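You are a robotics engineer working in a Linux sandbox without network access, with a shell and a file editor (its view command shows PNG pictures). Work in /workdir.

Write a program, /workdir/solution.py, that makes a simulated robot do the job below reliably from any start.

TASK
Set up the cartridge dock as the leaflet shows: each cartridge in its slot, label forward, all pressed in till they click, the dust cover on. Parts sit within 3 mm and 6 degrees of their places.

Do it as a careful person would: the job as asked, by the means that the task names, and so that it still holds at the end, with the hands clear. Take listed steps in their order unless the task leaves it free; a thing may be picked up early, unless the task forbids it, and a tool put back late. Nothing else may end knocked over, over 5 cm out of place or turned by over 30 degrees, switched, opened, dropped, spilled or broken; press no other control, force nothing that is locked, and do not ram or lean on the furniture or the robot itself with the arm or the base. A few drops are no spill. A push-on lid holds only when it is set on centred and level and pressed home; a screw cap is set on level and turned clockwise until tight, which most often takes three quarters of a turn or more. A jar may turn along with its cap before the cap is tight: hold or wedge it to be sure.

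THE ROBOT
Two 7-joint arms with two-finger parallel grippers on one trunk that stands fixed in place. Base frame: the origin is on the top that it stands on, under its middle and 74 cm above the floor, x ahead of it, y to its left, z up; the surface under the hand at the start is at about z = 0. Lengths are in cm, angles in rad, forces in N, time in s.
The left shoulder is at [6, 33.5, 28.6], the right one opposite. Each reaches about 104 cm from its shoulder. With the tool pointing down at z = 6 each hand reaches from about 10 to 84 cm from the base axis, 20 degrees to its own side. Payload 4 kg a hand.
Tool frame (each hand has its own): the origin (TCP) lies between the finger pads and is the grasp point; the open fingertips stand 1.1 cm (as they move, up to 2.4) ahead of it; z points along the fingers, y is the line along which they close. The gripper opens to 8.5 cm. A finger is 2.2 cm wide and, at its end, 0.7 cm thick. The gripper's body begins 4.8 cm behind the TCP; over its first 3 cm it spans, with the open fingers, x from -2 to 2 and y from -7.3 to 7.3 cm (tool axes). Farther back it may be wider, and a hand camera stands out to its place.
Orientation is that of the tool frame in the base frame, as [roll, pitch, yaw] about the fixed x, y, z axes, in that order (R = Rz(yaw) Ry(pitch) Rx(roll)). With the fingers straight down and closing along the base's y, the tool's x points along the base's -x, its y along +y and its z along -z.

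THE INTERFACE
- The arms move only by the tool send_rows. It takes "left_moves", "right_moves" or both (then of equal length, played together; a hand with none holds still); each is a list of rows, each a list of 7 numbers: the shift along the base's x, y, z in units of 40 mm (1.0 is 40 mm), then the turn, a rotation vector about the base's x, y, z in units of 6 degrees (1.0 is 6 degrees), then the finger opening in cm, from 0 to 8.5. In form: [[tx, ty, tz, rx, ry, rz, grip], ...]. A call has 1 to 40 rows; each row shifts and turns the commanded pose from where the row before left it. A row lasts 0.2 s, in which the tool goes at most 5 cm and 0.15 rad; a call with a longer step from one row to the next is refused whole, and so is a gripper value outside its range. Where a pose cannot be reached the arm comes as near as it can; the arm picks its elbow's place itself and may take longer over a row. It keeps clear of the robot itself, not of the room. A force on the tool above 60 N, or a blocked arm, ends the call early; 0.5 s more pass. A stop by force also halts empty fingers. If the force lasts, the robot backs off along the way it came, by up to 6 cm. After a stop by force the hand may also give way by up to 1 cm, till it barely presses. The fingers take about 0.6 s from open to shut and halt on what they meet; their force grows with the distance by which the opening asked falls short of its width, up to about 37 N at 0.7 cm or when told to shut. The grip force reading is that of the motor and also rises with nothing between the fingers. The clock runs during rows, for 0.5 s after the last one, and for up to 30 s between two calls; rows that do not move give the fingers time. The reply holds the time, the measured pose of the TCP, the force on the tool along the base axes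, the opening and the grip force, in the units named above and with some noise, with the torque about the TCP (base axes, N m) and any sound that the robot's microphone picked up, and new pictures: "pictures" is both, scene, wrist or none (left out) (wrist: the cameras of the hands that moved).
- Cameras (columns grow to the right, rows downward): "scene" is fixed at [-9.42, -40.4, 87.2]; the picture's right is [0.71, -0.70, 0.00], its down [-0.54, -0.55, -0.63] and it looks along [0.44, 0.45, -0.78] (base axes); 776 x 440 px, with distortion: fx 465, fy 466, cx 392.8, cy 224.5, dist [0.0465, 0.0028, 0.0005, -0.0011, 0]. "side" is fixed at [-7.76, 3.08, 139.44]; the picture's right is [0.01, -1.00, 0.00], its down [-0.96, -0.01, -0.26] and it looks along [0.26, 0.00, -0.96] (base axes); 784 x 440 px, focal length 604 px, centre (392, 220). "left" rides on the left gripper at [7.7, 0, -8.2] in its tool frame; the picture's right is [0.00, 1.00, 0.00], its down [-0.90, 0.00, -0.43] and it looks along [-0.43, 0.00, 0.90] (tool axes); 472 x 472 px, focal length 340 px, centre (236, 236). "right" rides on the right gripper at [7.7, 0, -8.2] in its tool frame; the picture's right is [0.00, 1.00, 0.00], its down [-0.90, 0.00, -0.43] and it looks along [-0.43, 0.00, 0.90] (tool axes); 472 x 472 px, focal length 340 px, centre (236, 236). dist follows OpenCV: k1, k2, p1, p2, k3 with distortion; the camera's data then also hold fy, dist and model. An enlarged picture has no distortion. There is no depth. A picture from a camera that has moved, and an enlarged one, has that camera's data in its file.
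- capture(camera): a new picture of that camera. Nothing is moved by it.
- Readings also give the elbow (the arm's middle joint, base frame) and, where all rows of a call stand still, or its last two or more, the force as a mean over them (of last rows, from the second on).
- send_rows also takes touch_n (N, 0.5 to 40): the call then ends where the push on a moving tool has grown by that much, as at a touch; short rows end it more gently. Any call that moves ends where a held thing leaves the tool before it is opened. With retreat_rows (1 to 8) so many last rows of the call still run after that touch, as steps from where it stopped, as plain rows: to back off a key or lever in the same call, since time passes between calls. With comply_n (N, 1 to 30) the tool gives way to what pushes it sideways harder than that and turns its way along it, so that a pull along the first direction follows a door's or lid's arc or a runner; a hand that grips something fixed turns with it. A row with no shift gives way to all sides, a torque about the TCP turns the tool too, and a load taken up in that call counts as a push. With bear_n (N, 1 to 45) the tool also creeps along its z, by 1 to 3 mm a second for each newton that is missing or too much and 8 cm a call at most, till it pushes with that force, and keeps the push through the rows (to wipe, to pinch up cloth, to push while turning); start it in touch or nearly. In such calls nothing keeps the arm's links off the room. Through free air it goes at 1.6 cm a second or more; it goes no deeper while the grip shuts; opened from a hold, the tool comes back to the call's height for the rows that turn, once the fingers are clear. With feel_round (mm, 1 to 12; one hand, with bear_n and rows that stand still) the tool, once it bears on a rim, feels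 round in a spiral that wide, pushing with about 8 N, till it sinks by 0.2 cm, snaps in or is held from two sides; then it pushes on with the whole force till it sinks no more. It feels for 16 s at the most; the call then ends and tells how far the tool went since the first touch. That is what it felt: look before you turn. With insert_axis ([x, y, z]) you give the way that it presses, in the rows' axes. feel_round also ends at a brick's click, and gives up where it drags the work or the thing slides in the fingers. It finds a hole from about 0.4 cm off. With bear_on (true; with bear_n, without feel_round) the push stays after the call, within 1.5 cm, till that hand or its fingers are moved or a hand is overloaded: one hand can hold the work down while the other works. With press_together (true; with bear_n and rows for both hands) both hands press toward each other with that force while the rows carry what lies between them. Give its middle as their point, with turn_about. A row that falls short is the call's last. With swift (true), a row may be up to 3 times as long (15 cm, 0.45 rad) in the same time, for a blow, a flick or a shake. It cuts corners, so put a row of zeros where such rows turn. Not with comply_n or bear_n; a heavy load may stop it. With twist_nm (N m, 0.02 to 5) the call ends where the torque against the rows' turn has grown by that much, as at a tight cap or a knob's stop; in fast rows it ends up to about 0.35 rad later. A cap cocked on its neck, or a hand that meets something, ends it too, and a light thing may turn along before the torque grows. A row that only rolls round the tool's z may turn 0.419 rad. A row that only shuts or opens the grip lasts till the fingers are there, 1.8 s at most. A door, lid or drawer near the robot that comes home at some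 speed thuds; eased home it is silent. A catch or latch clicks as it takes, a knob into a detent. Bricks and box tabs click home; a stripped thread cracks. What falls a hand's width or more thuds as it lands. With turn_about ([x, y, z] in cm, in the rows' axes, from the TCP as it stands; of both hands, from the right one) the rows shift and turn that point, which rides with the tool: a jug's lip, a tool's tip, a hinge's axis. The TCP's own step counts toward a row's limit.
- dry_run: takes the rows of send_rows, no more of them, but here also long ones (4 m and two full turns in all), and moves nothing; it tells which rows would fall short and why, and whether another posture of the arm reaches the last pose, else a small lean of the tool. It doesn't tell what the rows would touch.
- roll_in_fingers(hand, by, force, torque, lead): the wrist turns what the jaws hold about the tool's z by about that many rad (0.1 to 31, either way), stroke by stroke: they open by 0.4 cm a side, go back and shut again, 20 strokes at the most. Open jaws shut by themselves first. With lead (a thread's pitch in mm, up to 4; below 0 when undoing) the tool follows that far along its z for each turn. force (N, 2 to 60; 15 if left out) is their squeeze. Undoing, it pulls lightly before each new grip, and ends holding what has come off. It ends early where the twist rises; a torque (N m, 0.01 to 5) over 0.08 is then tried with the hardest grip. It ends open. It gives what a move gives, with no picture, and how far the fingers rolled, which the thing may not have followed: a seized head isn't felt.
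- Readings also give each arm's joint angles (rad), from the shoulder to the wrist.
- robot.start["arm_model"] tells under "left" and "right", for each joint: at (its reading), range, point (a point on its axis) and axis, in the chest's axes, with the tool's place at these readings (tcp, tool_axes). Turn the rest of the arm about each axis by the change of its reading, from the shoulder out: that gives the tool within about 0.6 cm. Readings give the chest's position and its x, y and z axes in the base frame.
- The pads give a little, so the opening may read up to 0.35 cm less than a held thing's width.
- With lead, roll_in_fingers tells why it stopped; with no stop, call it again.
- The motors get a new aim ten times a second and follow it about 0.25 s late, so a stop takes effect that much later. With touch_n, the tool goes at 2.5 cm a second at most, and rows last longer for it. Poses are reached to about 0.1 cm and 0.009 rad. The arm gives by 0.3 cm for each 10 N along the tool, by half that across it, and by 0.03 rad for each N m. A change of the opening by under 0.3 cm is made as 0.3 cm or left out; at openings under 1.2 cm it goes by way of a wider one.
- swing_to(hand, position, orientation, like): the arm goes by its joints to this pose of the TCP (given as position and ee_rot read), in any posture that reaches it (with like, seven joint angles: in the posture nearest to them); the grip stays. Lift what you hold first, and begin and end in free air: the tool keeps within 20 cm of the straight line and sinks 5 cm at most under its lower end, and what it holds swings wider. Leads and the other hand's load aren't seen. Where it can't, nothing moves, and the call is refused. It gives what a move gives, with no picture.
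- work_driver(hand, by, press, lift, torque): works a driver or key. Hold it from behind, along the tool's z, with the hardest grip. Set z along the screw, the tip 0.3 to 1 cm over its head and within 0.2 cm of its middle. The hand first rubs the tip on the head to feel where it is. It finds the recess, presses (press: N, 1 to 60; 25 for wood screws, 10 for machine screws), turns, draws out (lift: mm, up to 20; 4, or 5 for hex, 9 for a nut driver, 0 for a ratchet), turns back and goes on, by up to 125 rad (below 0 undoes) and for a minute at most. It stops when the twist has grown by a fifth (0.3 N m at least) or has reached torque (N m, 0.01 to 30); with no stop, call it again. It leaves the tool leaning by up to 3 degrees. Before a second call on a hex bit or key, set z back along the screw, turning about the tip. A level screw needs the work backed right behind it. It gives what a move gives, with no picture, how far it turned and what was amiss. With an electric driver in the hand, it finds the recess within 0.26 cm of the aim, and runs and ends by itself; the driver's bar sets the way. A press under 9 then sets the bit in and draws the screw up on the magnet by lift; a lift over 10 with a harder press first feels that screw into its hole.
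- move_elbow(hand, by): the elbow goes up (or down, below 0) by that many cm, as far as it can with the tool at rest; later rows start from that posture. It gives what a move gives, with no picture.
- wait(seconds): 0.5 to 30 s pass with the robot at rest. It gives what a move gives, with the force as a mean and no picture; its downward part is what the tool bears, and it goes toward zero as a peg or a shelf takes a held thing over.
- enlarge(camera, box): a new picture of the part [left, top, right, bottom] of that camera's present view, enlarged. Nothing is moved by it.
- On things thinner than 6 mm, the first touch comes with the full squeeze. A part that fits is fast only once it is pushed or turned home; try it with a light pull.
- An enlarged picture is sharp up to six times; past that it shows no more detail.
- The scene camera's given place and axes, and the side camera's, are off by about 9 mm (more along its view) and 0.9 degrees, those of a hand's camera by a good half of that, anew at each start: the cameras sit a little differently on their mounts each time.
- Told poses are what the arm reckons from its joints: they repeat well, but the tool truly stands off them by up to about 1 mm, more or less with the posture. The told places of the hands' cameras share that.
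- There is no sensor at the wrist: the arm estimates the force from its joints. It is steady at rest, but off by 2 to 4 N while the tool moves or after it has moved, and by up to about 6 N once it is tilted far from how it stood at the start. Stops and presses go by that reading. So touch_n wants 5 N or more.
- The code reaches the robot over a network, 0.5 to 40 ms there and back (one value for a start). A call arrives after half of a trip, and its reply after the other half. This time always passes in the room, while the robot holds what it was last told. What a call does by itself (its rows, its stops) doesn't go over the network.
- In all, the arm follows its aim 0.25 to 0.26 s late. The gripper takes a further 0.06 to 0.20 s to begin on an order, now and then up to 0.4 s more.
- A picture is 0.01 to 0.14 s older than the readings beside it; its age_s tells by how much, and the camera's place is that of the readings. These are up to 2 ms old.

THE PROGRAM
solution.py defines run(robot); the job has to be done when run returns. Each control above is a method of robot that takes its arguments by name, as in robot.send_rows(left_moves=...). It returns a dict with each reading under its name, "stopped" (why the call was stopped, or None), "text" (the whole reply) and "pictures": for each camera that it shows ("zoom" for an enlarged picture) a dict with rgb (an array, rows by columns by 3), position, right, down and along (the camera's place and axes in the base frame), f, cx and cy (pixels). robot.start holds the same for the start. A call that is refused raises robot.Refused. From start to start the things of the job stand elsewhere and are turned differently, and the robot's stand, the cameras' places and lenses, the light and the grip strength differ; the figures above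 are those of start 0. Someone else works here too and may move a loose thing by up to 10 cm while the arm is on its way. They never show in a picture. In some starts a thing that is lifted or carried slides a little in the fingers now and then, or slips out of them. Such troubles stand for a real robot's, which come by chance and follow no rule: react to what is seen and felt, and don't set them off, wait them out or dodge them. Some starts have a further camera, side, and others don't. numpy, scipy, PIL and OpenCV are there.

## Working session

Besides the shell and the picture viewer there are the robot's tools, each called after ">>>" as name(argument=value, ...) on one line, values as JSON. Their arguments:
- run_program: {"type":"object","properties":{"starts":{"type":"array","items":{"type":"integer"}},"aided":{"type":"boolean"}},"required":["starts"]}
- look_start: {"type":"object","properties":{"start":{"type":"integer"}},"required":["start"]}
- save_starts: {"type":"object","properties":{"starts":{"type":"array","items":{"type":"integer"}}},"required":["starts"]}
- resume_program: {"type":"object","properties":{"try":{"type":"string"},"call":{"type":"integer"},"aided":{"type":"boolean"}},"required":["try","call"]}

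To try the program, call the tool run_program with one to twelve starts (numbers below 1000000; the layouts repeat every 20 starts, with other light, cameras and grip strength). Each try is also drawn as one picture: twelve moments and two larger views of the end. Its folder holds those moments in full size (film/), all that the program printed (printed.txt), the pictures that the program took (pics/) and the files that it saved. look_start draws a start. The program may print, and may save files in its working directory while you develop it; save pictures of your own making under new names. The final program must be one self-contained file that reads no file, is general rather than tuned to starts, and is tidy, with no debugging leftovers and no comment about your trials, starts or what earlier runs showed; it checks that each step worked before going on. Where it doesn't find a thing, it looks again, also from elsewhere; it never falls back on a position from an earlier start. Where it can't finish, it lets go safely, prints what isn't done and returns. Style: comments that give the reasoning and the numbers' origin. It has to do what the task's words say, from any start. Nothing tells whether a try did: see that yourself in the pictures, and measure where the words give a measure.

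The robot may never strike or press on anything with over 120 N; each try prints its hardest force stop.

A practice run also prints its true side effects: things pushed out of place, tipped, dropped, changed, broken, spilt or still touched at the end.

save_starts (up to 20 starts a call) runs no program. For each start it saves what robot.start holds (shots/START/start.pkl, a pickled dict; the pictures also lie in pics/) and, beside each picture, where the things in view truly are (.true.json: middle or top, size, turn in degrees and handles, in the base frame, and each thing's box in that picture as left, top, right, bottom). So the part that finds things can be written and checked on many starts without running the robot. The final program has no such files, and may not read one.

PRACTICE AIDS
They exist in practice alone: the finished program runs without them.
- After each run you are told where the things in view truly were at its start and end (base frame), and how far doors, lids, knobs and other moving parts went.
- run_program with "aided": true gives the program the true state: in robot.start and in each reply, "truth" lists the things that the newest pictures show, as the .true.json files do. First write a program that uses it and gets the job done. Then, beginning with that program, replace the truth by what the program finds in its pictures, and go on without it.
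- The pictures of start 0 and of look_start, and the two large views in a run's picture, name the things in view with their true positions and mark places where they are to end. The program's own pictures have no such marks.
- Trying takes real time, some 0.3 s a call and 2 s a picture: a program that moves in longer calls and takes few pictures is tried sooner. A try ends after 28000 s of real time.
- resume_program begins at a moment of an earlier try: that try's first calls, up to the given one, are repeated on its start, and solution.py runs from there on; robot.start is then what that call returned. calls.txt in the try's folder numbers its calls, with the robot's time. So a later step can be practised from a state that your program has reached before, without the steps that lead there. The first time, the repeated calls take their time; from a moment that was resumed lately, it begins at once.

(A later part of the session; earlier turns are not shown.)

```bash
cd /workdir && cat src/50_views.py src/55_fit.py
```

```text
# ----------------------------------------------------------------------------- pictures
# Hue of each plastic once white is balanced, how far it may stray, and the saturations between which it
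# begins to count. Blue has to beat the board (up to 0.38) and orange the wooden table (up to 0.48).
COLOURS = {"purple": (267, 22, 0.15, 0.28), "yellow": (49, 14, 0.42, 0.60), "green": (128, 40, 0.10, 0.22),
           "red": (-2, 13, 0.30, 0.48), "blue": (226, 17, 0.37, 0.50), "orange": (17, 16, 0.34, 0.56),
           "pink": (-24, 17, 0.18, 0.32)}


def ramp(value, zero, one):
    return np.clip((value - zero) / (one - zero), 0, 1)


def hidden(eye, points, boxes):
    """Which points lie behind one of the boxes, seen from the eye."""
    covered = np.zeros((points - eye).shape[:-1], bool)
    for T, size in boxes:
        start, way = (eye - T[:3, 3]) @ T[:3, :3], (points - eye) @ T[:3, :3] + 1e-9
        middle, half = -start / way, np.asarray(size) / 2 / np.abs(way)
        near, far = middle - half, middle + half
        enter = np.maximum(np.maximum(near[..., 0], near[..., 1]), near[..., 2])
        leave = np.minimum(np.minimum(far[..., 0], far[..., 1]), far[..., 2])
        covered |= (enter < leave) & (enter < 0.993) & (leave > 0)
    return covered


class View:
    """One picture from a hand camera, with all that is needed to measure in it."""

    def __init__(self, picture, arm):
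        self.arm, self.tool, self.rgb = arm, arm.tool, picture["rgb"]
        axes = np.column_stack([picture["right"], picture["down"], picture["along"]])
        self.told = pose(Rot.from_matrix(axes).as_matrix(), picture["position"])
        self.f, self.middle = picture["f"], np.array([picture["cx"], picture["cy"]]) - 0.5
        links, hand = (balls[0] for balls in arm.balls())
        self.fingers = np.split(hand[:2 * FINGER_BALLS], 2)
        self.robot = np.vstack([links, arm.foot, arm.other.body(), MAST])
        self.develop()

    def develop(self):
        """Applies the camera's white balance and its place."""
        self.image = cv2.GaussianBlur(self.rgb.astype(np.float32), (0, 0), 0.8) / self.arm.white.astype(np.float32)
        self.place()

    def place(self):
        """Applies the camera's place on its mount and blanks out the robot."""
        self.camera = shift(self.arm.offset) @ self.told @ self.arm.mount
        self.eye = self.camera[:3, 3]
        self.clear = np.zeros(self.rgb.shape[:2], np.uint8)
        self.clear[2:-20, 2:-2] = 1         # the palm shows in the lowest rows
        for balls in [*self.robot[:, None], *(part for finger in self.fingers for part in np.split(finger, [29]))]:
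            balls = balls[self.depth(balls[:, :3]) > balls[:, 3]]
            if len(balls):
                rim = balls[:, None, :3] + (balls[:, None, 3:] + 0.08) * (circle(12) @ self.camera[:3, :2].T)
                self.paint(self.clear, rim.reshape(-1, 3), 0)

    def paint(self, mask, points, value):
        cv2.fillConvexPoly(mask, cv2.convexHull(self.project(points).round().astype(np.int32)), value)

    def depth(self, points):
        return (points - self.eye) @ self.camera[:3, 2]

    def project(self, points):
        local = (points - self.eye) @ self.camera[:3, :3]
        return (local[..., :2] / np.maximum(local[..., 2:], 0.5) * self.f + self.middle).astype(np.float32)

    def rays(self, pixels):
        return np.concatenate([(pixels - self.middle) / self.f, np.ones(pixels.shape[:-1] + (1,))], axis=-1)

    @staticmethod
    def sample(image, pixels):
        values = cv2.remap(image, pixels.reshape(-1, pixels.shape[-2], 2), None, cv2.INTER_LINEAR)
        return values.reshape(pixels.shape[:-1] + image.shape[2:])

    def sees(self, points):
        return self.sample(self.clear, self.project(points)) > 0

    @functools.lru_cache(maxsize=80)        # a map takes up nearly a megabyte
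    def tone(self, name):
        """A map, from 0 to 1, of how much each pixel looks like this material."""
        return self.classify(name).astype(np.float32)

    def classify(self, name):
        r, g, b = cv2.split(self.image)
        if name == "value":
            return np.maximum(np.maximum(r, g), b)
        if name == "least":
            return np.minimum(np.minimum(r, g), b)
        if name == "hue":
            return np.degrees(np.arctan2(0.866 * (g - b), r - (g + b) / 2))
        if name == "saturation":    # the 0.03 keeps the grain of black things from passing for colour
            return (self.tone("value") - self.tone("least")) / (self.tone("value") + 0.03)
        if name == "shade":         # brightness against the surroundings, over 5 cm at the table's distance
            size, value = int(5 * self.f / max(self.eye[2] - 2, 12)) | 1, self.tone("value")
            around = cv2.morphologyEx(value, cv2.MORPH_CLOSE, np.ones((size, size)))
            return value / np.maximum(around, 0.7 * np.percentile(value[::8, ::8], 65))
        saturation = self.tone("saturation")
        if name in COLOURS or name == "board":
            hue, spread, low, high = COLOURS.get(name, (216, 25, 0.08, 0.22))
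            match = ramp(np.abs((self.tone("hue") - hue + 180) % 360 - 180), spread, spread * 0.6) * ramp(saturation, low, high)
            return match if name == "board" else np.maximum(match, self.tone("dim"))
        if name == "dim":           # a side face takes on the colour of what is near it, so it counts neither way
            return 0.5 * ramp(self.tone("shade"), 0.8, 0.65) * ramp(saturation, 0.15, 0.3)
        grey = ramp(saturation, 0.30, 0.16)
        if name == "black":
            # A shadow is as dark as glossy black plastic, but it keeps its colour. Where two colours meet,
            # they mix to a thin grey line, which the opening removes.
            black = np.maximum(ramp(self.tone("shade"), 0.85, 0.62) * grey,
                               ramp(self.tone("shade"), 0.52, 0.34) * ramp(saturation, 0.55, 0.4))
            return cv2.morphologyEx(black, cv2.MORPH_OPEN, np.ones((3, 3)))
        if name == "glass":         # the cover pulls whatever lies behind it towards a middle grey
            return cv2.GaussianBlur(1.5 - 3.5 * saturation - 3 * np.maximum(self.tone("least") - 0.5, 0), (0, 0), 1.0)
        if name == "pit":           # a small hole that is darker still than the black plastic round it
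            value = cv2.GaussianBlur(self.tone("value"), (0, 0), 1.0)
            size = int(1.1 * self.f / max(self.eye[2] - 2, 12)) | 1
            return ramp(value / (cv2.morphologyEx(value, cv2.MORPH_CLOSE, np.ones((size, size))) + 1e-3), 0.9, 0.65)
        if name == "hole":
            return ramp(self.tone("shade"), 0.9, 0.6)
        if name == "metal":         # the stick's plug; what is black may be a socket that hides it
            return np.maximum(self.tone("pale"), 0.5 * self.tone("black"))
        if name == "pale":
            return np.maximum(grey * ramp(self.tone("value"), 0.25, 0.42), self.tone("dim"))
        return grey * ramp(self.tone("least"), 0.40, 0.62)      # white


def balance(views):
    """The colour of white in these views. The white deck may be overexposed; the blue board never is."""
    pixels = np.vstack([view.rgb[::4, ::4][view.clear[::4, ::4] > 0] for view in views]).astype(float)
    order = np.argsort((pixels[:, 2] + 1) / (pixels[:, 0] + 1))
    board = np.median(pixels[order[int(0.86 * len(order)):int(0.97 * len(order))]], axis=0)
    return board / [0.478, 0.596, 0.75]     # the board's colour, measured against the deck

# ----------------------------------------------------------------------------- fitting models to pictures
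ANY, FLAT = (0, 1, 2, 3, 4, 5), (0, 1, 5)       # which shifts (0-2) and turns (3-5) a fit may use


def patches(view, thing, T):
    """The thing's patches of one colour: their corners, their solid, and the colour that they show, if it is known.

    The faces of coloured plastic are lit so unequally that each one is taken by itself.
    """
    eye = np.linalg.solve(T, np.append(view.eye, 1))[:3]
    for solid in thing.outlined:
        if solid.tone not in COLOURS:
            yield apply(T, solid.vertices), solid, None
        for normal, face in solid.faces if solid.tone in COLOURS or solid.tone == "black" else ():
            # The sides of black things are too dark to tell from each other.
            if unit(eye - face[0]) @ normal > 0.2 and (solid.tone != "black" or T[2, :3] @ normal > 0.6):
                spots = apply(T, solid.spots[solid.normals @ normal > 0])
                pixels = view.project(spots)
                seen = view.sees(spots)
                matching = seen & (view.sample(view.tone(solid.tone), pixels) > 0.4)
                if matching.sum() > max(2, 0.4 * seen.sum()):
                    yield apply(T, face), solid, np.median(view.sample(view.image, pixels)[matching], axis=0)


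def trace(view, vertices, tone, own, reach, blockers):
    """Looks across a patch's outline for its edge in the picture, up to reach cm to each side.

    Gives, for each visible point of the outline: the point, the normal of the plane through the eye and the
    edge, the point's distance from that plane, how sure that distance is, and whether an edge was found.
    """
    if view.depth(vertices).min() < 1.5:
        return np.zeros((0, 9))
    pixels = view.project(vertices)
    ring = cv2.convexHull(pixels, returnPoints=False)[:, 0]
    ring = np.append(ring, ring[0])
    sides = np.diff(pixels[ring], axis=0)
    arc = np.concatenate([[0], np.cumsum(np.linalg.norm(sides, axis=1))])
    count = int(np.clip(arc[-1] / 5, 8, 120))
    side, share = np.divmod(np.interp((np.arange(count) + 0.5) / count * arc[-1], arc, np.arange(len(arc))), 1)
    side = side.astype(int)
    points = vertices[ring[side]] + share[:, None] * (vertices[ring[side + 1]] - vertices[ring[side]])
    visible = view.sees(points) & ~hidden(view.eye, points, blockers)
    if not visible.any():
        return np.zeros((0, 9))
    points, along = points[visible], unit(sides[side[visible]])
    outward, at, scale = along[:, ::-1] * [1, -1], view.project(points), view.f / view.depth(points)
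    width = int(np.clip(reach * scale.mean(), 2, 60))
    steps = np.arange(-width - 4, width + 5)
    lines = (at[:, None] + outward[:, None] * steps[:, None]).astype(np.float32)
    colour, clear = view.sample(view.image, lines), view.sample(view.clear, lines)
    if own is None:
        match = view.sample(view.tone(tone), lines)
    else:       # across one face, shading changes the colour by up to a fifth
        match = ramp(np.linalg.norm(colour - own, axis=2) / np.linalg.norm(own), 0.35, 0.1)
    # The edge is where the colour changes fastest, among the places where the patch ends.
    ends = np.clip(match[:, :-6] - match[:, 6:], 0, 1) * clear[:, :-6] * clear[:, 6:]
    strength = np.linalg.norm(colour[:, 4:-2] - colour[:, 2:-4], axis=2) * np.sqrt(ends)
    k = 1 + (strength * np.exp(-0.5 * (steps[3:-3] / (width + 2)) ** 2))[:, 1:-1].argmax(axis=1)
    before, peak, after = (strength[np.arange(len(k)), k + i] for i in (-1, 0, 1))
    offset = steps[3:-3][k] + np.clip(0.5 * (after - before) / np.maximum(2 * peak - before - after, 1e-6), -1, 1)
    found = (peak > 0.008) & (ends[np.arange(len(k)), k] > 0.2) & (np.abs(offset) < width + 0.5)
    edge = at + outward * offset[:, None]
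    normals = unit(cross(view.rays(edge), view.rays(edge + along))) @ view.camera[:3, :3].T
    # An edge is good to about half a pixel; the arm's told pose and the models add 0.3 mm.
    return np.column_stack([points, normals, ((points - view.eye) * normals).sum(axis=1), np.hypot(0.5 / scale, 0.03), found])


def trace_thing(view, thing, T, reach, blockers):
    own = thing.boxes(T, opaque=True)
    return np.vstack([np.zeros((0, 9))] + [
        trace(view, vertices, solid.tone, colour, reach, list(blockers) + (own[1:] if solid is thing.body else own[:1]))
        for vertices, solid, colour in patches(view, thing, T)])


def leverage(edges, origin):
    """How each edge distance changes with a small shift and turn of the thing, in the axes of origin."""
    normals = edges[:, 3:6] @ origin[:3, :3]
    return np.hstack([normals, cross((edges[:, :3] - origin[:3, 3]) @ origin[:3, :3], normals)])


def robust_step(J, edges, reach, damping):
    """The least-squares step that brings the outlines on to their edges, deaf to stray edges."""
    distance, sigma, found = edges[:, 6:].T
    step = np.zeros(J.shape[1])
    for tolerance in (reach / 2, reach / 3, reach / 5, reach / 5):
        weight = found / sigma ** 2 / (1 + ((distance + J @ step) / np.maximum(1.5 * sigma, tolerance)) ** 2) ** 2
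        step = -np.linalg.solve(J.T @ (J * weight[:, None]) + np.diag(damping), J.T @ (weight * distance))
    return step


def fit(thing, T, views, reaches, blockers=(), free=ANY, axes=None):
    """Moves the pose T until the thing's outlines lie on the edges in the views."""
    free = list(free)
    for reach in reaches:
        edges = np.vstack([trace_thing(view, thing, T, reach, blockers) for view in views])
        origin = pose(axes, T[:3, 3])
        step = np.zeros(6)
        step[free] = robust_step(leverage(edges, origin)[:, free], edges, reach, np.array([20, 20, 20, 150, 150, 150])[free])
        T = origin @ twist(step) @ np.linalg.inv(origin) @ T
    return T


def support(thing, T, views, blockers=()):
    """The share of the visible outline that lies on an edge, and how many of its points are visible."""
    edges = np.vstack([trace_thing(view, thing, T, 0.3, blockers) for view in views])
    good = (edges[:, 8] > 0) & (np.abs(edges[:, 6]) < 2.5 * edges[:, 7])
    return good.sum() / max(len(edges), 1), len(edges)


def evidence(thing, poses, views, blockers=()):
    """For each pose: the area in cm² that shows the right material less twice the area that doesn't, and all area."""
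    gain, seen = np.zeros(len(poses)), np.zeros(len(poses))
    R, origins = poses[:, :3, :3], poses[:, None, :3, 3]
    for solid in [*thing.solids, *thing.marks]:
        if solid.tone in ("glass", None):
            continue
        points = solid.spots @ R.transpose(0, 2, 1) + origins
        others = [other.box for other in thing.solids if other is not solid and other.tone not in ("hole", "glass")]
        for view in views:
            eye = (view.eye - origins) @ R
            area = np.maximum((solid.normals * unit(eye - solid.spots)).sum(axis=-1), 0) * view.sees(points)
            if area.any():
                area *= ~hidden(eye, solid.spots, others) & ~hidden(view.eye, points, blockers)
                area *= view.f / 10 / np.maximum(view.depth(origins), 20)       # near views count for more
                gain += (area * (3 * view.sample(view.tone(solid.tone), view.project(points)) - 2)).sum(axis=1)
                seen += area.sum(axis=1)
    return gain, seen


def calibrate(dock, views):
    """Finds the dock's pose together with each camera's place on its mount and each arm's offset."""
    arms = list(dict.fromkeys(view.arm for view in views))
    for reach in (1.8, 1.4, 1.0, 0.7, 0.5, 0.3, 0.2, 0.15):
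        edges, J, origin = [], [], shift(dock.pose[:3, 3])
        for view in views:
            edges.append(trace_thing(view, dock, dock.pose, reach, ()))
            moved = leverage(edges[-1], origin)
            own = -np.hstack([leverage(edges[-1], view.camera), moved[:, :2]])
            J.append(np.hstack([moved[:, FLAT], *(own * (arm is view.arm) for arm in arms)]))
        damping = [1, 1, 150] + [20, 20, 20, 4e4, 4e4, 4e4, 500, 500] * len(arms)
        step = robust_step(np.vstack(J), np.vstack(edges), reach, damping)
        dock.pose = origin @ twist([step[0], step[1], 0, 0, 0, step[2]]) @ np.linalg.inv(origin) @ dock.pose
        for arm, change in zip(arms, step[3:].reshape(-1, 8)):
            arm.mount = arm.mount @ twist(change)
            arm.correct(np.append(change[6:], 0))
        for view in views:
            view.place()
```

```bash
cd /workdir && cat src/60_scene.py
```

```text
# ----------------------------------------------------------------------------- finding things
def table_grid(step, z):
    """Points over all of the table that the hands can reach."""
    x, y = np.meshgrid(np.arange(4, 66, step), np.arange(-59, 60, step), indexing="ij")
    return np.stack([x, y, np.full(x.shape, z)], axis=-1)


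def unexplained(view, things):
    """The pixels of a view that show neither the robot nor one of these things; the bare deck counts as free."""
    mask = np.ones_like(view.clear)
    solids = [(thing.pose @ solid.box[0], solid.size, thing.name == "dock" and solid is thing.body)
              for thing in things for solid in thing.solids if solid.tone != "glass"]
    for T, size, free in sorted(solids + [(*box, False) for box in ROOM[3:]], key=lambda solid: solid[0][2, 3]):
        points = apply(T, corners((0, 0, 0), np.add(size, -0.2 if free else 0.2)))
        if view.depth(points).min() > 1:
            view.paint(mask, points, int(free))
    return mask & view.clear


def match_plan(views, tone, z, step, weight, radius, yaws, known=()):
    """Lays a pattern, weight(x, y), on the views as seen from above at the height z.

    Gives the best score at each grid point (1 is a full match), and the poses that go with them.
    """
    grid = table_grid(step, z)
    total, count = np.zeros((2,) + grid.shape[:2], np.float32)
    for view in views:
        pixels = view.project(grid)
        seen = view.sample(unexplained(view, known), pixels)
        total += seen * (2 * view.sample(view.tone(tone), pixels) - 1)
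        count += seen
    plan, n = total / np.maximum(count, 1), int(radius / step)
    around = np.stack([*np.mgrid[-n:n + 1, -n:n + 1] * step, np.zeros((2 * n + 1,) * 2)], axis=-1)
    scores = []
    for yaw in yaws:
        kernel = weight(*np.moveaxis(apply(turn(Z, -yaw), around), -1, 0)[:2]).astype(np.float32)
        scores.append(cv2.filter2D(plan, -1, kernel / np.abs(kernel).sum(), borderType=cv2.BORDER_CONSTANT))
    best = np.argmax(scores, axis=0)
    return np.max(scores, axis=0), lambda i: shift(grid.reshape(-1, 3)[i]) @ turn(Z, yaws[best.flat[i]])


def beyond(x, y, size):
    """How far points lie outside a rectangle round the origin; below 0 they are inside."""
    return np.maximum(np.abs(x) - size[0] / 2, np.abs(y) - size[1] / 2)


def blobs(views, masks, part, count):
    """The places on and over the table where the views agree on a patch of the part's material."""
    grid = np.array([table_grid(0.7, z) for z in np.arange(0.7, 11.5, 0.7)])
    total, seen = np.zeros((2,) + grid.shape[:3], np.float32)
    for view, mask in zip(views, masks):
        width = 0.3 * part.body.size.max() * view.f / max(view.eye[2] - 2, 12) / 4
        patch = cv2.resize(ramp(view.tone(part.body.tone), 0.5, 1) * mask, None, fx=0.25, fy=0.25, interpolation=cv2.INTER_AREA)
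        response = cv2.GaussianBlur(patch, (0, 0), width) - cv2.GaussianBlur(patch, (0, 0), 2.5 * width)
        pixels = view.project(grid)
        there = view.sample(view.clear, pixels)
        total += there * np.sqrt(np.maximum(view.sample(response, (pixels - 1.5) / 4), 0))
        seen += there
    score = total / (seen + 0.7)
    tops = np.flatnonzero((score == ndimage.maximum_filter(score, (9, 7, 7))) & (score > 0.1))
    return grid.reshape(-1, 3)[tops[np.argsort(-score.flat[tops])[:count]]]


# Poses to start a fit from: each face up, level or leaning by 30 degrees, at every 15 degrees round.
ATTITUDES = np.array([turn(Z, yaw) @ lean @ face for face in (np.eye(4), turn(X, 90), turn(Y, 90))
                      for lean in (np.eye(4), turn(X, 30), turn(X, -30), turn(Y, 30), turn(Y, -30))
                      for yaw in range(0, 180, 15)])


def unlike(part, poses, count):
    """The first few poses whose bodies point in different directions, by 25 degrees or more."""
    size = part.body.size
    axes = poses[:, :3, :3][..., np.abs(np.log(size / np.median(size))) > 0.1]
    chosen, left = [], np.ones(len(poses), bool)
    while left.any() and len(chosen) < count:
        chosen.append(left.argmax())
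        left &= np.abs((axes * axes[chosen[-1]]).sum(axis=1)).min(axis=1) < 0.9
    return poses[chosen]


class Scene:
    """What is known of the things on the table."""

    def __init__(self):
        self.parts, self.holders = make_parts(), []
        self.dock, self.board, self.leaflet = make_dock(), make_board(), make_leaflet()

    def things(self, without=()):
        return [thing for thing in [self.dock, self.board, self.leaflet, *self.holders, *self.parts]
                if thing.pose is not None and thing not in without]

    def loose(self):
        return [part for part in self.parts if part.seat is None and part.arm is None]

    def boxes(self, without=(), opaque=False):
        return [box for thing in self.things(without) for box in thing.boxes(opaque=opaque)]

    def near(self, place, distance, without=(), opaque=False):
        ball = np.append(place, 0)[None]
        return [box for box in self.boxes(without, opaque) if gap_to_boxes(ball, [box]) < distance]

    def blockers(self, thing, T):
        """The boxes that may hide a part of this thing from a camera above."""
        return self.near(T[:3, 3], 6 + np.linalg.norm(thing.vertices, axis=1).max(), (thing, self.board), opaque=True)

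    def move_dock(self, T):
        self.dock.pose = T
        for part in self.parts:
            if part.seat is not None:
                part.pose = T @ part.seat

    def find_dock(self, views):
        """The white deck with its six slots, which lie off its middle and so tell which way round it stands."""
        def pattern(x, y):
            slot = np.min([beyond(x - sx, y - sy, (1.1, 3.5)) for sx, sy, _ in SLOTS], axis=0) < 0
            out = beyond(x, y, self.dock.body.size)
            return np.select([slot, out < 0, out < 2], [-3, 1, -1])

        scores, place = match_plan(views, "white", DECK, 0.4, pattern, 17, np.arange(0, 360, 5))
        return place(scores.argmax()) if scores.max() > 0.3 else None

    def follow_dock(self, views, T=None, reaches=(0.6, 0.4, 0.2, 0.15)):
        """The dock stands loose, so its pose is measured anew before it is used. Tells whether it was there."""
        T = self.dock.pose if T is None else T
        blockers = [(T @ np.linalg.solve(self.dock.pose, box[0]), box[1]) if part.seat is not None else box
                    for part in self.parts if part.pose is not None for box in part.boxes(opaque=True)]
        T = fit(self.dock, T, views, reaches, blockers, FLAT)
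        share, count = support(self.dock, T, views, blockers)
        if share > 0.5 and count > 30:
            self.move_dock(T)
        return share > 0.5 and count > 30

    def find_board(self, views):
        def pattern(x, y):
            out = beyond(x, y, self.board.body.size)
            return -np.sign(out) * (np.abs(out) < 3)

        scores, place = match_plan(views, "board", BOARD_TOP, 0.6, pattern, 42, np.arange(-90, 90, 3))
        self.board.pose = fit(self.board, place(scores.argmax()), views, (1.5, 0.8, 0.4, 0.2), self.dock.boxes(), FLAT)

    def off_board(self, place):
        """How far a place lies outside the board's edge; below 0 it is on the board."""
        return beyond(*apply(np.linalg.inv(self.board.pose), place)[:2], self.board.body.size)

    def find_leaflet(self, views):
        """It stands beyond the board and leans back by 27 degrees."""
        poses = np.array([shift((x, y, 0)) @ turn(Y, 27) for x in np.arange(46, 56, 2) for y in np.arange(-30, 40, 2)])
        gain, seen = evidence(self.leaflet, poses, views)
        T = fit(self.leaflet, poses[(gain + seen / 2).argmax()], views, (3, 3, 2, 1.5, 0.8, 0.4), free=FLAT)
        self.leaflet.pose = T if support(self.leaflet, T, views)[0] > 0.3 else None

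    def find_holders(self, views):
        """The black frames that are fixed square on the board: one size for cartridges and one for the stick."""
        # What was taken for a holder and now lies within a lying part was that part's plug.
        lying = [box for part in self.loose() if part.pose is not None and part.pose[2, 2] < 0.7 for box in part.boxes()]
        self.holders = [holder for holder in self.holders if not self.missing(holder, views)
                        and gap_to_boxes(np.append(holder.pose[:3, 3] - 0.4 * Z, 0)[None], lying) > 0]
        yaw = np.degrees(np.arctan2(self.board.pose[1, 0], self.board.pose[0, 0]))
        for size in ((2.8, 4.8), (1.9, 2.8)):
            def pattern(x, y):
                out = beyond(x, y, size)
                return np.select([out < -0.9, out < -0.7, out < 0, out < 0.7], [-1, 0, 1, -0.5])

            known = self.things((self.board, self.leaflet))
            scores, place = match_plan(views, "black", HOLDER_TOP, 0.2, pattern, 3.6, (yaw, yaw + 90), known)
            tops = np.flatnonzero((scores == ndimage.maximum_filter(scores, 13)) & (scores > 0.15))
            for top in tops[np.argsort(-scores.flat[tops])][:12]:
                holder, T = make_holder(size), place(top)
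                if self.off_board(T[:3, 3]) < -1 and all(apart(T, other.pose)[0] > 2.5 for other in self.holders):
                    blockers = self.blockers(holder, T)
                    T = fit(holder, T, views, (0.5, 0.3, 0.2), blockers, free=(0, 1))
                    share, count = support(holder, T, views, blockers)
                    if share > 0.5 and count > 40 and evidence(holder, T[None], views, blockers)[0][0] > 0:
                        holder.pose = T
                        self.holders.append(holder)

    def missing(self, thing, views):
        """Whether the views show the thing's place plainly, and the thing is not there."""
        (gain,), (seen,) = evidence(thing, thing.pose[None], views, self.blockers(thing, thing.pose))
        return seen > 0.6 * np.sort(thing.body.size)[:2].prod() and gain < -0.8 * seen

    def turn_right(self, part, T, views, blockers):
        """Of the poses that give the same outline, the one that the plug, label or hole speaks for."""
        poses = T @ part.twins
        gain, seen = evidence(part, poses, views, blockers)
        # Where the pictures leave it open, the part is taken to stand upright, and turned as in the dock.
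        score = gain + seen.max() * (0.004 * poses[:, 2, 2] + 0.002 * poses[:, :3, 0] @ self.dock.pose[:3, 0])
        return poses[(score - 99 * (part.lowest(poses) < -1.5)).argmax()]

    def rate(self, part, T, views, blockers):
        """How well a pose explains the views; 0 if the part is not plainly there."""
        (gain,), (seen,) = evidence(part, T[None], views, blockers)
        share, count = support(part, T, views, blockers)
        return (gain + seen / 2) * share if share > 0.45 and count > 15 and gain > 0 and part.lowest(T) > -0.7 else 0

    def examine(self, part, centre, views):
        """The best pose for a part near this centre, and its rating."""
        blockers = self.blockers(part, shift(centre))
        nearest = sorted(views, key=lambda view: view.depth(centre))[:4]
        # A rough match of the colours comes first: the attitudes in turn with the place.
        for step in (0.7, 0.35):
            poses = (shift(centre) @ ATTITUDES[:, None] @ part.twins).reshape(-1, 4, 4)
            gain = evidence(part, poses, nearest)[0] + 3 * poses[:, 2, 2] - 99 * (part.lowest(poses) < -1.5)
            poses = poses[np.argsort(-gain)]
            level = np.abs(poses[:, 2, :3]).max(axis=1) > 0.99
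            poses = np.vstack([unlike(part, poses[level], 3), unlike(part, poses[~level], 3)])
            poses = np.array([shift(d) for d in itertools.product((-step, 0, step), repeat=3)]) @ poses[:, None]
            gain = evidence(part, poses.reshape(-1, 4, 4), nearest)[0].reshape(len(poses), -1)
            poses = poses[np.arange(len(poses)), gain.argmax(axis=1)]
            centre = poses[gain.max(axis=1).argmax(), :3, 3]
        poses = [fit(part, T, views, (0.8,), blockers, free=(0, 1, 2)) for T in poses]
        if part.pose is not None and np.linalg.norm(part.pose[:3, 3] - centre) < 2:
            poses.append(part.pose)
        best, rating = None, 0
        for T in poses:
            T = self.turn_right(part, fit(part, T, views, (0.8, 0.6, 0.5, 0.4), blockers), views, blockers)
            T = fit(part, T, views, (0.3, 0.2, 0.2), blockers)
            if (new := self.rate(part, T, views, blockers)) > rating:
                best, rating = T, new
        return best, rating

    def search(self, part, views):
        """Looks for a part all over these views. Gives the likely places if it was not found."""
        black = part.body.tone == "black"
        known = [thing for thing in self.things((part, self.board)) if black or thing in self.parts]
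        centres = list(blobs(views, [unexplained(view, known) for view in views], part, 4 if black else 2))
        # The leaflet shows the parts as well.
        drawn = self.leaflet.boxes() if self.leaflet.pose is not None else []
        centres = [centre for centre in centres if gap_to_boxes(np.append(centre, 0.4)[None], drawn) > 0]
        if part.pose is not None:
            centres.sort(key=lambda centre: np.linalg.norm(centre - part.pose[:3, 3]) > 2.5)
            if not self.missing(part, views):
                centres = [centre for centre in centres if np.linalg.norm(centre - part.pose[:3, 3]) < 2.5][:1]
                centres.append(part.pose[:3, 3])
        found, solid = [], [TABLE, *self.boxes((part,))]
        for centre in centres:
            showing = [view for view in views if view.sees(centre + corners((0, 0, 0), 2)).mean() > 0.3]
            T, rating = self.examine(part, centre, showing) if len(showing) > 1 else (None, 0)
            # A true find rests on something.
            if (rating and gap_to_boxes(np.append(T[:3, 3], 0.2)[None], drawn) > 0
                    and gap_to_boxes(np.pad(apply(T, part.vertices), ((0, 0), (0, 1))), solid) < 0.7):
                found.append((rating / len(showing), T, showing))
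                if part.pose is not None and apart(T, part.pose)[0] < 1:
                    break
        if found:
            _, part.pose, part.views = max(found, key=lambda find: find[0])
            return []
        if part.pose is not None and self.missing(part, views):
            part.pose, part.hint = None, part.pose[:3, 3]
        return centres

    def review(self, views, target=None):
        """Brings the loose parts up to date, all of them or those round a target. Gives places for the unfound."""
        # Black things come last, as plugs and holders have to be told from them; the cover's handle before the knob.
        places = {}
        for black in (False, True):
            for part in self.loose()[::-1]:
                if (part.body.tone == "black") == black and (
                        target is None or part.pose is None or np.linalg.norm(part.pose[:3, 3] - target) < 11
                        or self.missing(part, views)):
                    places[part] = self.search(part, views)
            if not black:
                self.find_holders(views)
        return places
```

```bash
cd /workdir && cat src/40_arms.py src/30_body.py
```

```text
# ----------------------------------------------------------------------------- moving the arms
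LEVERS = np.array([60, 60, 36, 48, 30, 30, 15])     # about how far, in cm, a radian of each joint moves the hand


class Setback(Exception):
    """A step did not work out; the caller looks again and tries anew."""


class Refusal(Setback):
    """The robot refused a call, and nothing has moved."""


class Arm:
    """One arm: its readings, its last orders and what it holds."""

    def __init__(self, name, start):
        self.name = name
        self.side = 1 if name == "left" else -1
        self.chain = Chain(start["arm_model"][name], pose(np.array(start["chest axes"]).T, start["chest position"]))
        self.foot = np.array(string_of_balls(self.chain.base + 2 * Z, self.chain.base + 24 * Z, 5.2, 9))
        self.offset = np.zeros(3)   # from the tool's told place to its true one
        self.opening = 8.5
        self.mount = np.eye(4)      # from the camera's told pose to its true one
        self.white = np.ones(3)     # the colour that this camera shows for white
        self.held = None            # the part in the fingers
        self.pinch = None           # the faces by which it is held
        self.grip = None            # the tool's pose in that part's frame
        self.way_out = None         # the pose to back out to while the hand is among things
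        self.other = None
        self.read(start)

    def read(self, reply):
        def value(key):
            return np.array(reply[f"{self.name}_{key}"], float)

        self.tool = pose(Rot.from_euler("xyz", value("ee_rot")).as_matrix(), value("position") + self.offset)
        self.q, self.force, self.gap = value("joint angles"), value("contact_force"), float(value("finger_gap"))
        if self.held:
            self.held.pose = self.tool @ np.linalg.inv(self.grip)

    def correct(self, change):
        """Takes in that the arm truly stands this much off its told place."""
        self.offset = self.offset + change
        self.chain.points = self.chain.points + change
        self.chain.tool, self.tool = shift(change) @ self.chain.tool, shift(change) @ self.tool

    def balls(self, q=None, opening=None):
        """The links and the hand, in the postures q."""
        tool, joints, _ = self.chain.forward(self.q[None] if q is None else q)
        return link_balls(joints), place_balls(tool, hand_balls(round(self.gap if opening is None else opening, 1)))

    def body(self, q=None, opening=None):
        """All balls of the arm in one posture."""
        links, hand = self.balls(None if q is None else q[None], opening)
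        return np.vstack([self.foot, links[0], hand[0]])

    def behind_fingers(self, q):
        """The arm without its fingers, for checks that have to come close to those."""
        links, hand = self.balls(q[None])
        return np.vstack([self.foot, links[0], hand[0, 2 * FINGER_BALLS:]])

    def load(self, q):
        tool = self.chain.forward(q)[0]
        return place_balls(tool @ np.linalg.inv(self.grip), self.held.balls)


class Mover:
    """Plans and runs the arms' moves, clear of the room, of each other and of what is on the table."""

    def __init__(self, robot, obstacles):
        self.robot = robot
        self.obstacles = obstacles
        self.left, self.right = self.arms = [Arm(name, robot.start) for name in ("left", "right")]
        self.left.other, self.right.other = self.right, self.left
        self.random = np.random.default_rng(0)

    def call(self, control, **arguments):
        try:
            reply = getattr(self.robot, control)(**arguments)
        except self.robot.Refused as refusal:
            raise Refusal(f"{control} was refused: {refusal}") from None
        if "left_position" in reply:
            for arm in self.arms:
                arm.read(reply)
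        for arm in self.arms:
            # The pads give by up to 0.35 cm; fingers that are closer still have lost their hold.
            if arm.held and arm.gap < arm.pinch.width - 0.4:
                part, arm.held = arm.held, None
                part.arm, part.pose, part.hint = None, None, part.pose[:3, 3] * [1, 1, 0] + 2 * Z
                raise Setback(f"the {part.name} slipped out of the {arm.name} hand")
        return reply

    @staticmethod
    def rest_posture(arm):
        """Upper arm upright and hand high, so that the other hand reaches the table under it."""
        q = np.array([0.35 * arm.side, -0.3, 0, 1.5, 0, 1.6, 0]) * arm.chain.signs
        q[6] = np.clip(arm.q[6], -2.6, 2.6)
        if abs(arm.q[4]) > np.pi / 2:       # a wrist that is flipped over stays so
            q[4:6] = 2.9 * np.sign(arm.q[4]), -q[5]
        return q

    def room_gap(self, arm, q, other=None, opening=None):
        """The least gap between the arm and the room, the mast, its own foot or the other arm."""
        links, hand = arm.balls(q, opening)
        hand = hand[:, COARSE]
        both = np.concatenate([links, hand], axis=1)
        around = np.vstack([MAST, arm.other.body() if other is None else other])
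        own = [gap_to_balls(balls, np.vstack([arm.foot, upper])) for balls, upper in zip(hand, links[:, :7])]
        return np.min([gap_to_boxes(both, ROOM), gap_to_balls(both, around), own,
                       gap_to_boxes(links, self.obstacles(arm)) - 1], axis=0)

    def free_gap(self, arm, q, other=None, opening=None):
        """As room_gap, and the hand and its load have to clear the things on the table by 1 cm more."""
        boxes = self.obstacles(arm)
        gap = np.minimum(self.room_gap(arm, q, other, opening), gap_to_boxes(arm.balls(q, opening)[1], boxes) - 1)
        if arm.held:
            load = arm.load(q)
            around = np.vstack([MAST, arm.foot, arm.other.body() if other is None else other])
            gap = np.min([gap, gap_to_boxes(load, boxes + ROOM) - 0.5, gap_to_balls(load, around)], axis=0)
        return gap

    def effort(self, arm, q, start=None):
        """What a posture costs: the way there, joints near their stops and an upper arm that leans back."""
        way = np.abs(q - (arm.q if start is None else start))
        return (way.max(axis=1) + 0.15 * way.sum(axis=1) + 6 * np.maximum(0.3 - arm.chain.slack(q), 0)
                + 4 * np.maximum(-q[:, 1] - 0.1, 0) + np.maximum(np.abs(q[:, 0]) - 1.5, 0))

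    def posture(self, arm, goal, other=None, margin=2.5):
        """The cheapest posture in free air for a tool pose, with its cost, or None."""
        q = arm.chain.solve(goal)
        cost = self.effort(arm, q)
        for batch in np.array_split(np.argsort(cost)[:16], 4):
            if len(batch):
                free = batch[self.free_gap(arm, q[batch], other) > margin]
                if len(free):
                    return q[free[0]], cost[free[0]]
        return None

    def reach_in(self, arm, goal, away, opening, other=None, start=None, margin=0.8):
        """Postures for a straight move between goal and goal shifted by away: (outer, inner, cost) or None."""
        inner = arm.chain.solve(goal)
        inner = inner[np.argsort(self.effort(arm, inner, start))[:18]]
        if not len(inner):
            return None
        q, gap, sound = inner, self.room_gap(arm, inner, other, opening), np.ones(len(inner), bool)
        for share in (1 / 3, 2 / 3, 1):
            before = q
            q, arrived = arm.chain.refine(q, shift(share * np.asarray(away)) @ goal, steps=4)
            sound &= arrived & (arm.chain.slack(q) > 0.06) & (np.abs(q - before).max(axis=1) < 0.35)
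            gap = np.minimum(gap, self.room_gap(arm, q, other, opening))
        cost = (self.effort(arm, q, start) + 0.7 * np.maximum(3 - gap, 0)
                + 6 * np.maximum(0.25 - arm.chain.slack(inner), 0))
        cost[~sound | (gap < margin)] = np.inf
        best = cost.argmin()
        return (q[best], inner[best], cost[best]) if np.isfinite(cost[best]) else None

    def route(self, arm, goal):
        """Postures to pass through to the goal, or None. Two trees of free ways grow from the ends till they meet."""
        ends = list(zip((arm.q, goal), self.free_gap(arm, np.array([arm.q, goal]))))

        def advance(a, b):
            """The last free posture on the straight way from a to b; b itself if all of the way is free."""
            way = np.linspace(a, b, int(np.abs(b - a) @ LEVERS / 3) + 3)
            for first in range(1, len(way), 12):
                q = way[first:first + 12]
                # An end of the way may lie closer to things than the 2 cm that are kept in between.
                need = np.min([np.minimum(gap - 0.3 + 2 * np.abs(q - end).max(axis=1), 2) for end, gap in ends], axis=0)
                blocked = self.free_gap(arm, q) < need
                if blocked.any():
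                    return way[max(first + blocked.argmax() - 2, 0)]
            return b

        def grow(tree, target):
            """A tree is a list of ways from its root; the one that ends nearest to the target is carried on."""
            way = min(tree, key=lambda way: np.linalg.norm((way[-1] - target) * LEVERS))
            tree.append(way + [advance(way[-1], target)])
            return tree[-1]

        def shorten(way):
            last = next(i for i in range(len(way) - 1, 0, -1) if i == 1 or advance(way[0], way[i]) is way[i])
            return [way[0]] + (shorten(way[last:]) if last < len(way) - 1 else [way[-1]])

        if advance(arm.q, goal) is goal:
            return [arm.q, goal]
        trees, found = ([[arm.q]], [[goal]]), []
        for attempt in range(400 if ends[1][1] > -1.5 else 0):
            side = attempt % 2
            target = arm.q + self.random.uniform() * (goal - arm.q) + self.random.normal(0, min(0.2 + attempt / 150, 0.9), 7)
            first = grow(trees[side], np.clip(target, arm.chain.low + 0.1, arm.chain.high - 0.1))
            second = grow(trees[1 - side], first[-1])
            if second[-1] is first[-1]:
                found.append(shorten((first + second[-2::-1])[::1 - 2 * side]))
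            if len(found) > 4:
                break
        return min(found, key=lambda way: np.abs(np.diff(way, axis=0)).max(axis=1).sum() + 0.3 * len(way), default=None)

    def travel(self, arm, goal):
        """Goes by the joints to a posture, if there is a clear way. Tells whether there was."""
        stops = self.route(arm, goal)
        for a, b in itertools.pairwise(stops or ()):
            self.swing_leg(arm, a, b)
        return stops is not None

    def swing(self, arm, goal):
        if not self.travel(arm, goal):
            raise Setback(f"the {arm.name} arm finds no clear way")

    def swing_leg(self, arm, a, b):
        if np.abs(b - a).max() < 0.004:
            return
        tools = arm.chain.forward(np.linspace(a, b, 9))[0]
        path = tools[:, :3, 3]
        # swing_to allows 20 cm of bulge and 5 cm of sag; well within that it goes straight by the joints.
        if (np.linalg.norm(path - np.linspace(path[0], path[-1], 9), axis=1).max() < 14
                and path[:, 2].min() > path[[0, -1], 2].min() - 3.5):
            try:
                reply = self.call("swing_to", hand=arm.name, position=(path[-1] - arm.offset).tolist(), like=b.tolist(),
                                  orientation=Rot.from_matrix(tools[-1, :3, :3]).as_euler("xyz").tolist())
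                return self.check_arrival(arm, tools[-1], reply)
            except Refusal:     # it wants a wide berth round a load; short pieces of the way can go by rows
                if np.abs(b - a).max() < 0.2:
                    return self.line(arm, tools[-1])
        self.swing_leg(arm, a, (a + b) / 2)
        self.swing_leg(arm, (a + b) / 2, b)

    def rest(self, arm):
        if np.abs(arm.q - self.rest_posture(arm)).max() > 0.3:
            self.swing(arm, self.rest_posture(arm))

    def rows(self, arm, goal=None, opening=None, step=2.0, still=0, **options):
        """A straight move at step cm a row, then some still rows; gives the robot's reply."""
        goal = arm.tool if goal is None else goal
        arm.opening = arm.opening if opening is None else float(np.clip(opening, 0, 8.5))
        way = goal[:3, 3] - arm.tool[:3, 3]
        spin = np.degrees(Rot.from_matrix(goal[:3, :3] @ arm.tool[:3, :3].T).as_rotvec())
        count = int(min(np.ceil(max(np.linalg.norm(way) / step, np.linalg.norm(spin) / 5) - 1e-3), 40 - still))
        # A row counts shifts in units of 4 cm and turns in units of 6 degrees.
        moves = [[*(way / count / 4).tolist(), *(spin / count / 6).tolist(), arm.opening] for _ in range(count)]
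        moves += [[0, 0, 0, 0, 0, 0, arm.opening]] * max(still, 1 - count)
        return self.call("send_rows", **{f"{arm.name}_moves": moves}, **options)

    def line(self, arm, goal, step=2.0, **options):
        """A straight move that has to arrive."""
        self.check_arrival(arm, goal, self.rows(arm, goal, step=step, **options))

    @staticmethod
    def check_arrival(arm, goal, reply):
        distance, angle = apart(arm.tool, goal)
        if reply["stopped"] or distance > 0.7 or angle > 4:
            raise Setback(f"the {arm.name} hand fell {distance:.1f} cm short ({reply['stopped']})")

    def fingers(self, arm, opening):
        if abs(opening - arm.opening) > 0.01:
            self.rows(arm, opening=opening, still=2)

# ----------------------------------------------------------------------------- clearance
# What moves is a set of balls (x, y, z, radius); what stands still is a list of boxes (pose, size).
def tip_ahead(opening):
    """How far the fingertips stand ahead of the TCP: they ride on 5.7 cm links, 1.1 cm open, 2.4 cm shut."""
    return float(np.sqrt(5.7 ** 2 - (opening / 2 - 0.55) ** 2) - 3.28)


def string_of_balls(a, b, radius, count):
    return [[*p, radius] for p in np.linspace(a, b, count)]


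FINGER_BALLS = 45      # each finger's share of hand_balls: 29 for its blade, then 16 for its links
COARSE = np.r_[6:FINGER_BALLS:2, FINGER_BALLS + 6:2 * FINGER_BALLS:2, 2 * FINGER_BALLS:105]     # enough for wide gaps


@functools.lru_cache(maxsize=None)
def hand_balls(opening):
    """The hand in its tool frame, traced from pictures that one hand took of the other."""
    y, tip = opening / 2, tip_ahead(opening)
    finger = [[x, y + dy, tip - 0.1, 0.1] for x in (-1, 0, 1) for dy in (0.1, 0.58)]
    finger += [[x, y + 0.34, tip - z, 0.34] for x in (-0.76, 0, 0.76) for z in (0.4, 1.0, 1.7, 2.5, 3.4)]
    finger += [[x, y + 0.9, tip - z, 0.42] for x in (-0.4, 0.4) for z in (1.1, 1.9, 2.8, 3.7)]
    for x in (-1, 1):
        finger += string_of_balls((0.8 * x, y + 2.3, tip - 5.1), (0.8 * x, 5.7 + min(y, 2) / 3, -6.8 - y / 2), 0.75, 4)
        finger += string_of_balls((0.9 * x, y + 0.8, tip - 4.5), (1.3 * x, 1.3, -8.5), 0.75, 4)
    palm = [[0, -1, -6.7, 1.9], [0, 1, -6.7, 1.9], [0, -2.4, -8.6, 2.1], [0, 2.4, -8.6, 2.1], [-4.3, 0, -10, 2.3]]
    wrist = string_of_balls((0, 0, -12.5), (0, 0, -24.5), 4.1, 5)
    cameras = [[8, 0, -9.6, 2], [5.3, 0, -11.4, 1]] + string_of_balls((5.8, -3, -15.6), (5.8, 3, -15.6), 2.3, 3)
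    return np.vstack([finger, np.array(finger) * [1, -1, 1, 1], palm, wrist, cameras])


def place_balls(T, balls):
    """The balls at each of the poses T."""
    centres = balls[:, :3] @ np.swapaxes(T[..., :3, :3], -1, -2) + T[..., None, :3, 3]
    return np.concatenate([centres, np.broadcast_to(balls[:, 3:], centres.shape[:-1] + (1,))], axis=-1)


def link_balls(joints):
    """Upper arm and forearm; their housings are 4.6 cm in radius and bulge to 6.2 cm at the joints."""
    shoulder, elbow, wrist = joints[:, None, 1], joints[:, None, 3], joints[:, None, 5]
    s = np.linspace(0, 1, 9)[:, None]
    centres = np.concatenate([shoulder + s * (elbow - shoulder), elbow + s[1:] * (wrist - elbow)], axis=1)
    radii = np.array([6.2, 5.6, 5, 5, 5, 5, 5, 5.6, 6.2, 5.6, 5, 4.6, 4.4, 4.4, 4.6, 5.2, 5.8])
    return np.concatenate([centres, np.tile(radii[:, None], (len(joints), 1, 1))], axis=2)


def gap_to_boxes(balls, boxes):
    """For each set of balls, the least gap to any box; below 0 they overlap."""
    centres, distance = np.ascontiguousarray(balls[..., :3].reshape(-1, 3).T), 99.0
    for T, size in boxes:
        out = np.abs(T[:3, :3].T @ (centres - T[:3, 3:])) - np.reshape(size, (3, 1)) / 2
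        distance = np.minimum(distance, np.sqrt((np.maximum(out, 0) ** 2).sum(axis=0)) + np.minimum(out.max(axis=0), 0))
    return (distance - balls[..., 3].ravel()).reshape(balls.shape[:-1]).min(axis=-1)


def gap_to_balls(balls, others):
    """For each set of balls, the least gap to any of the other balls."""
    distance = (cdist(others[:, :3], balls[..., :3].reshape(-1, 3)) - others[:, 3:]).min(axis=0)
    return (distance.reshape(balls.shape[:-1]) - balls[..., 3]).min(axis=-1)


def block(x, y, z):
    """The upright box that spans these ranges."""
    return shift(np.mean([x, y, z], axis=1)), np.ptp([x, y, z], axis=1)


# The work cell round the robot's stand, at its tightest: the wall ahead, the wall on the right, the shelf
# with its lamp, and the foot of the camera mast between the arms.
TABLE = block((-50, 100), (-100, 100), (-20, 0))
ROOM = [block((69, 99), (-99, 99), (0, 199)), block((-99, 99), (-99, -61.5), (0, 199)),
        block((47, 99), (-99, 99), (72, 199)), block((-5, 5), (-5, 5), (0, 8)), block((-11, 7.5), (-2.8, 2.8), (7, 11.5))]
MAST = np.array(string_of_balls((-1, 0, 10), (-17, 0, 78), 2.6, 24))
```

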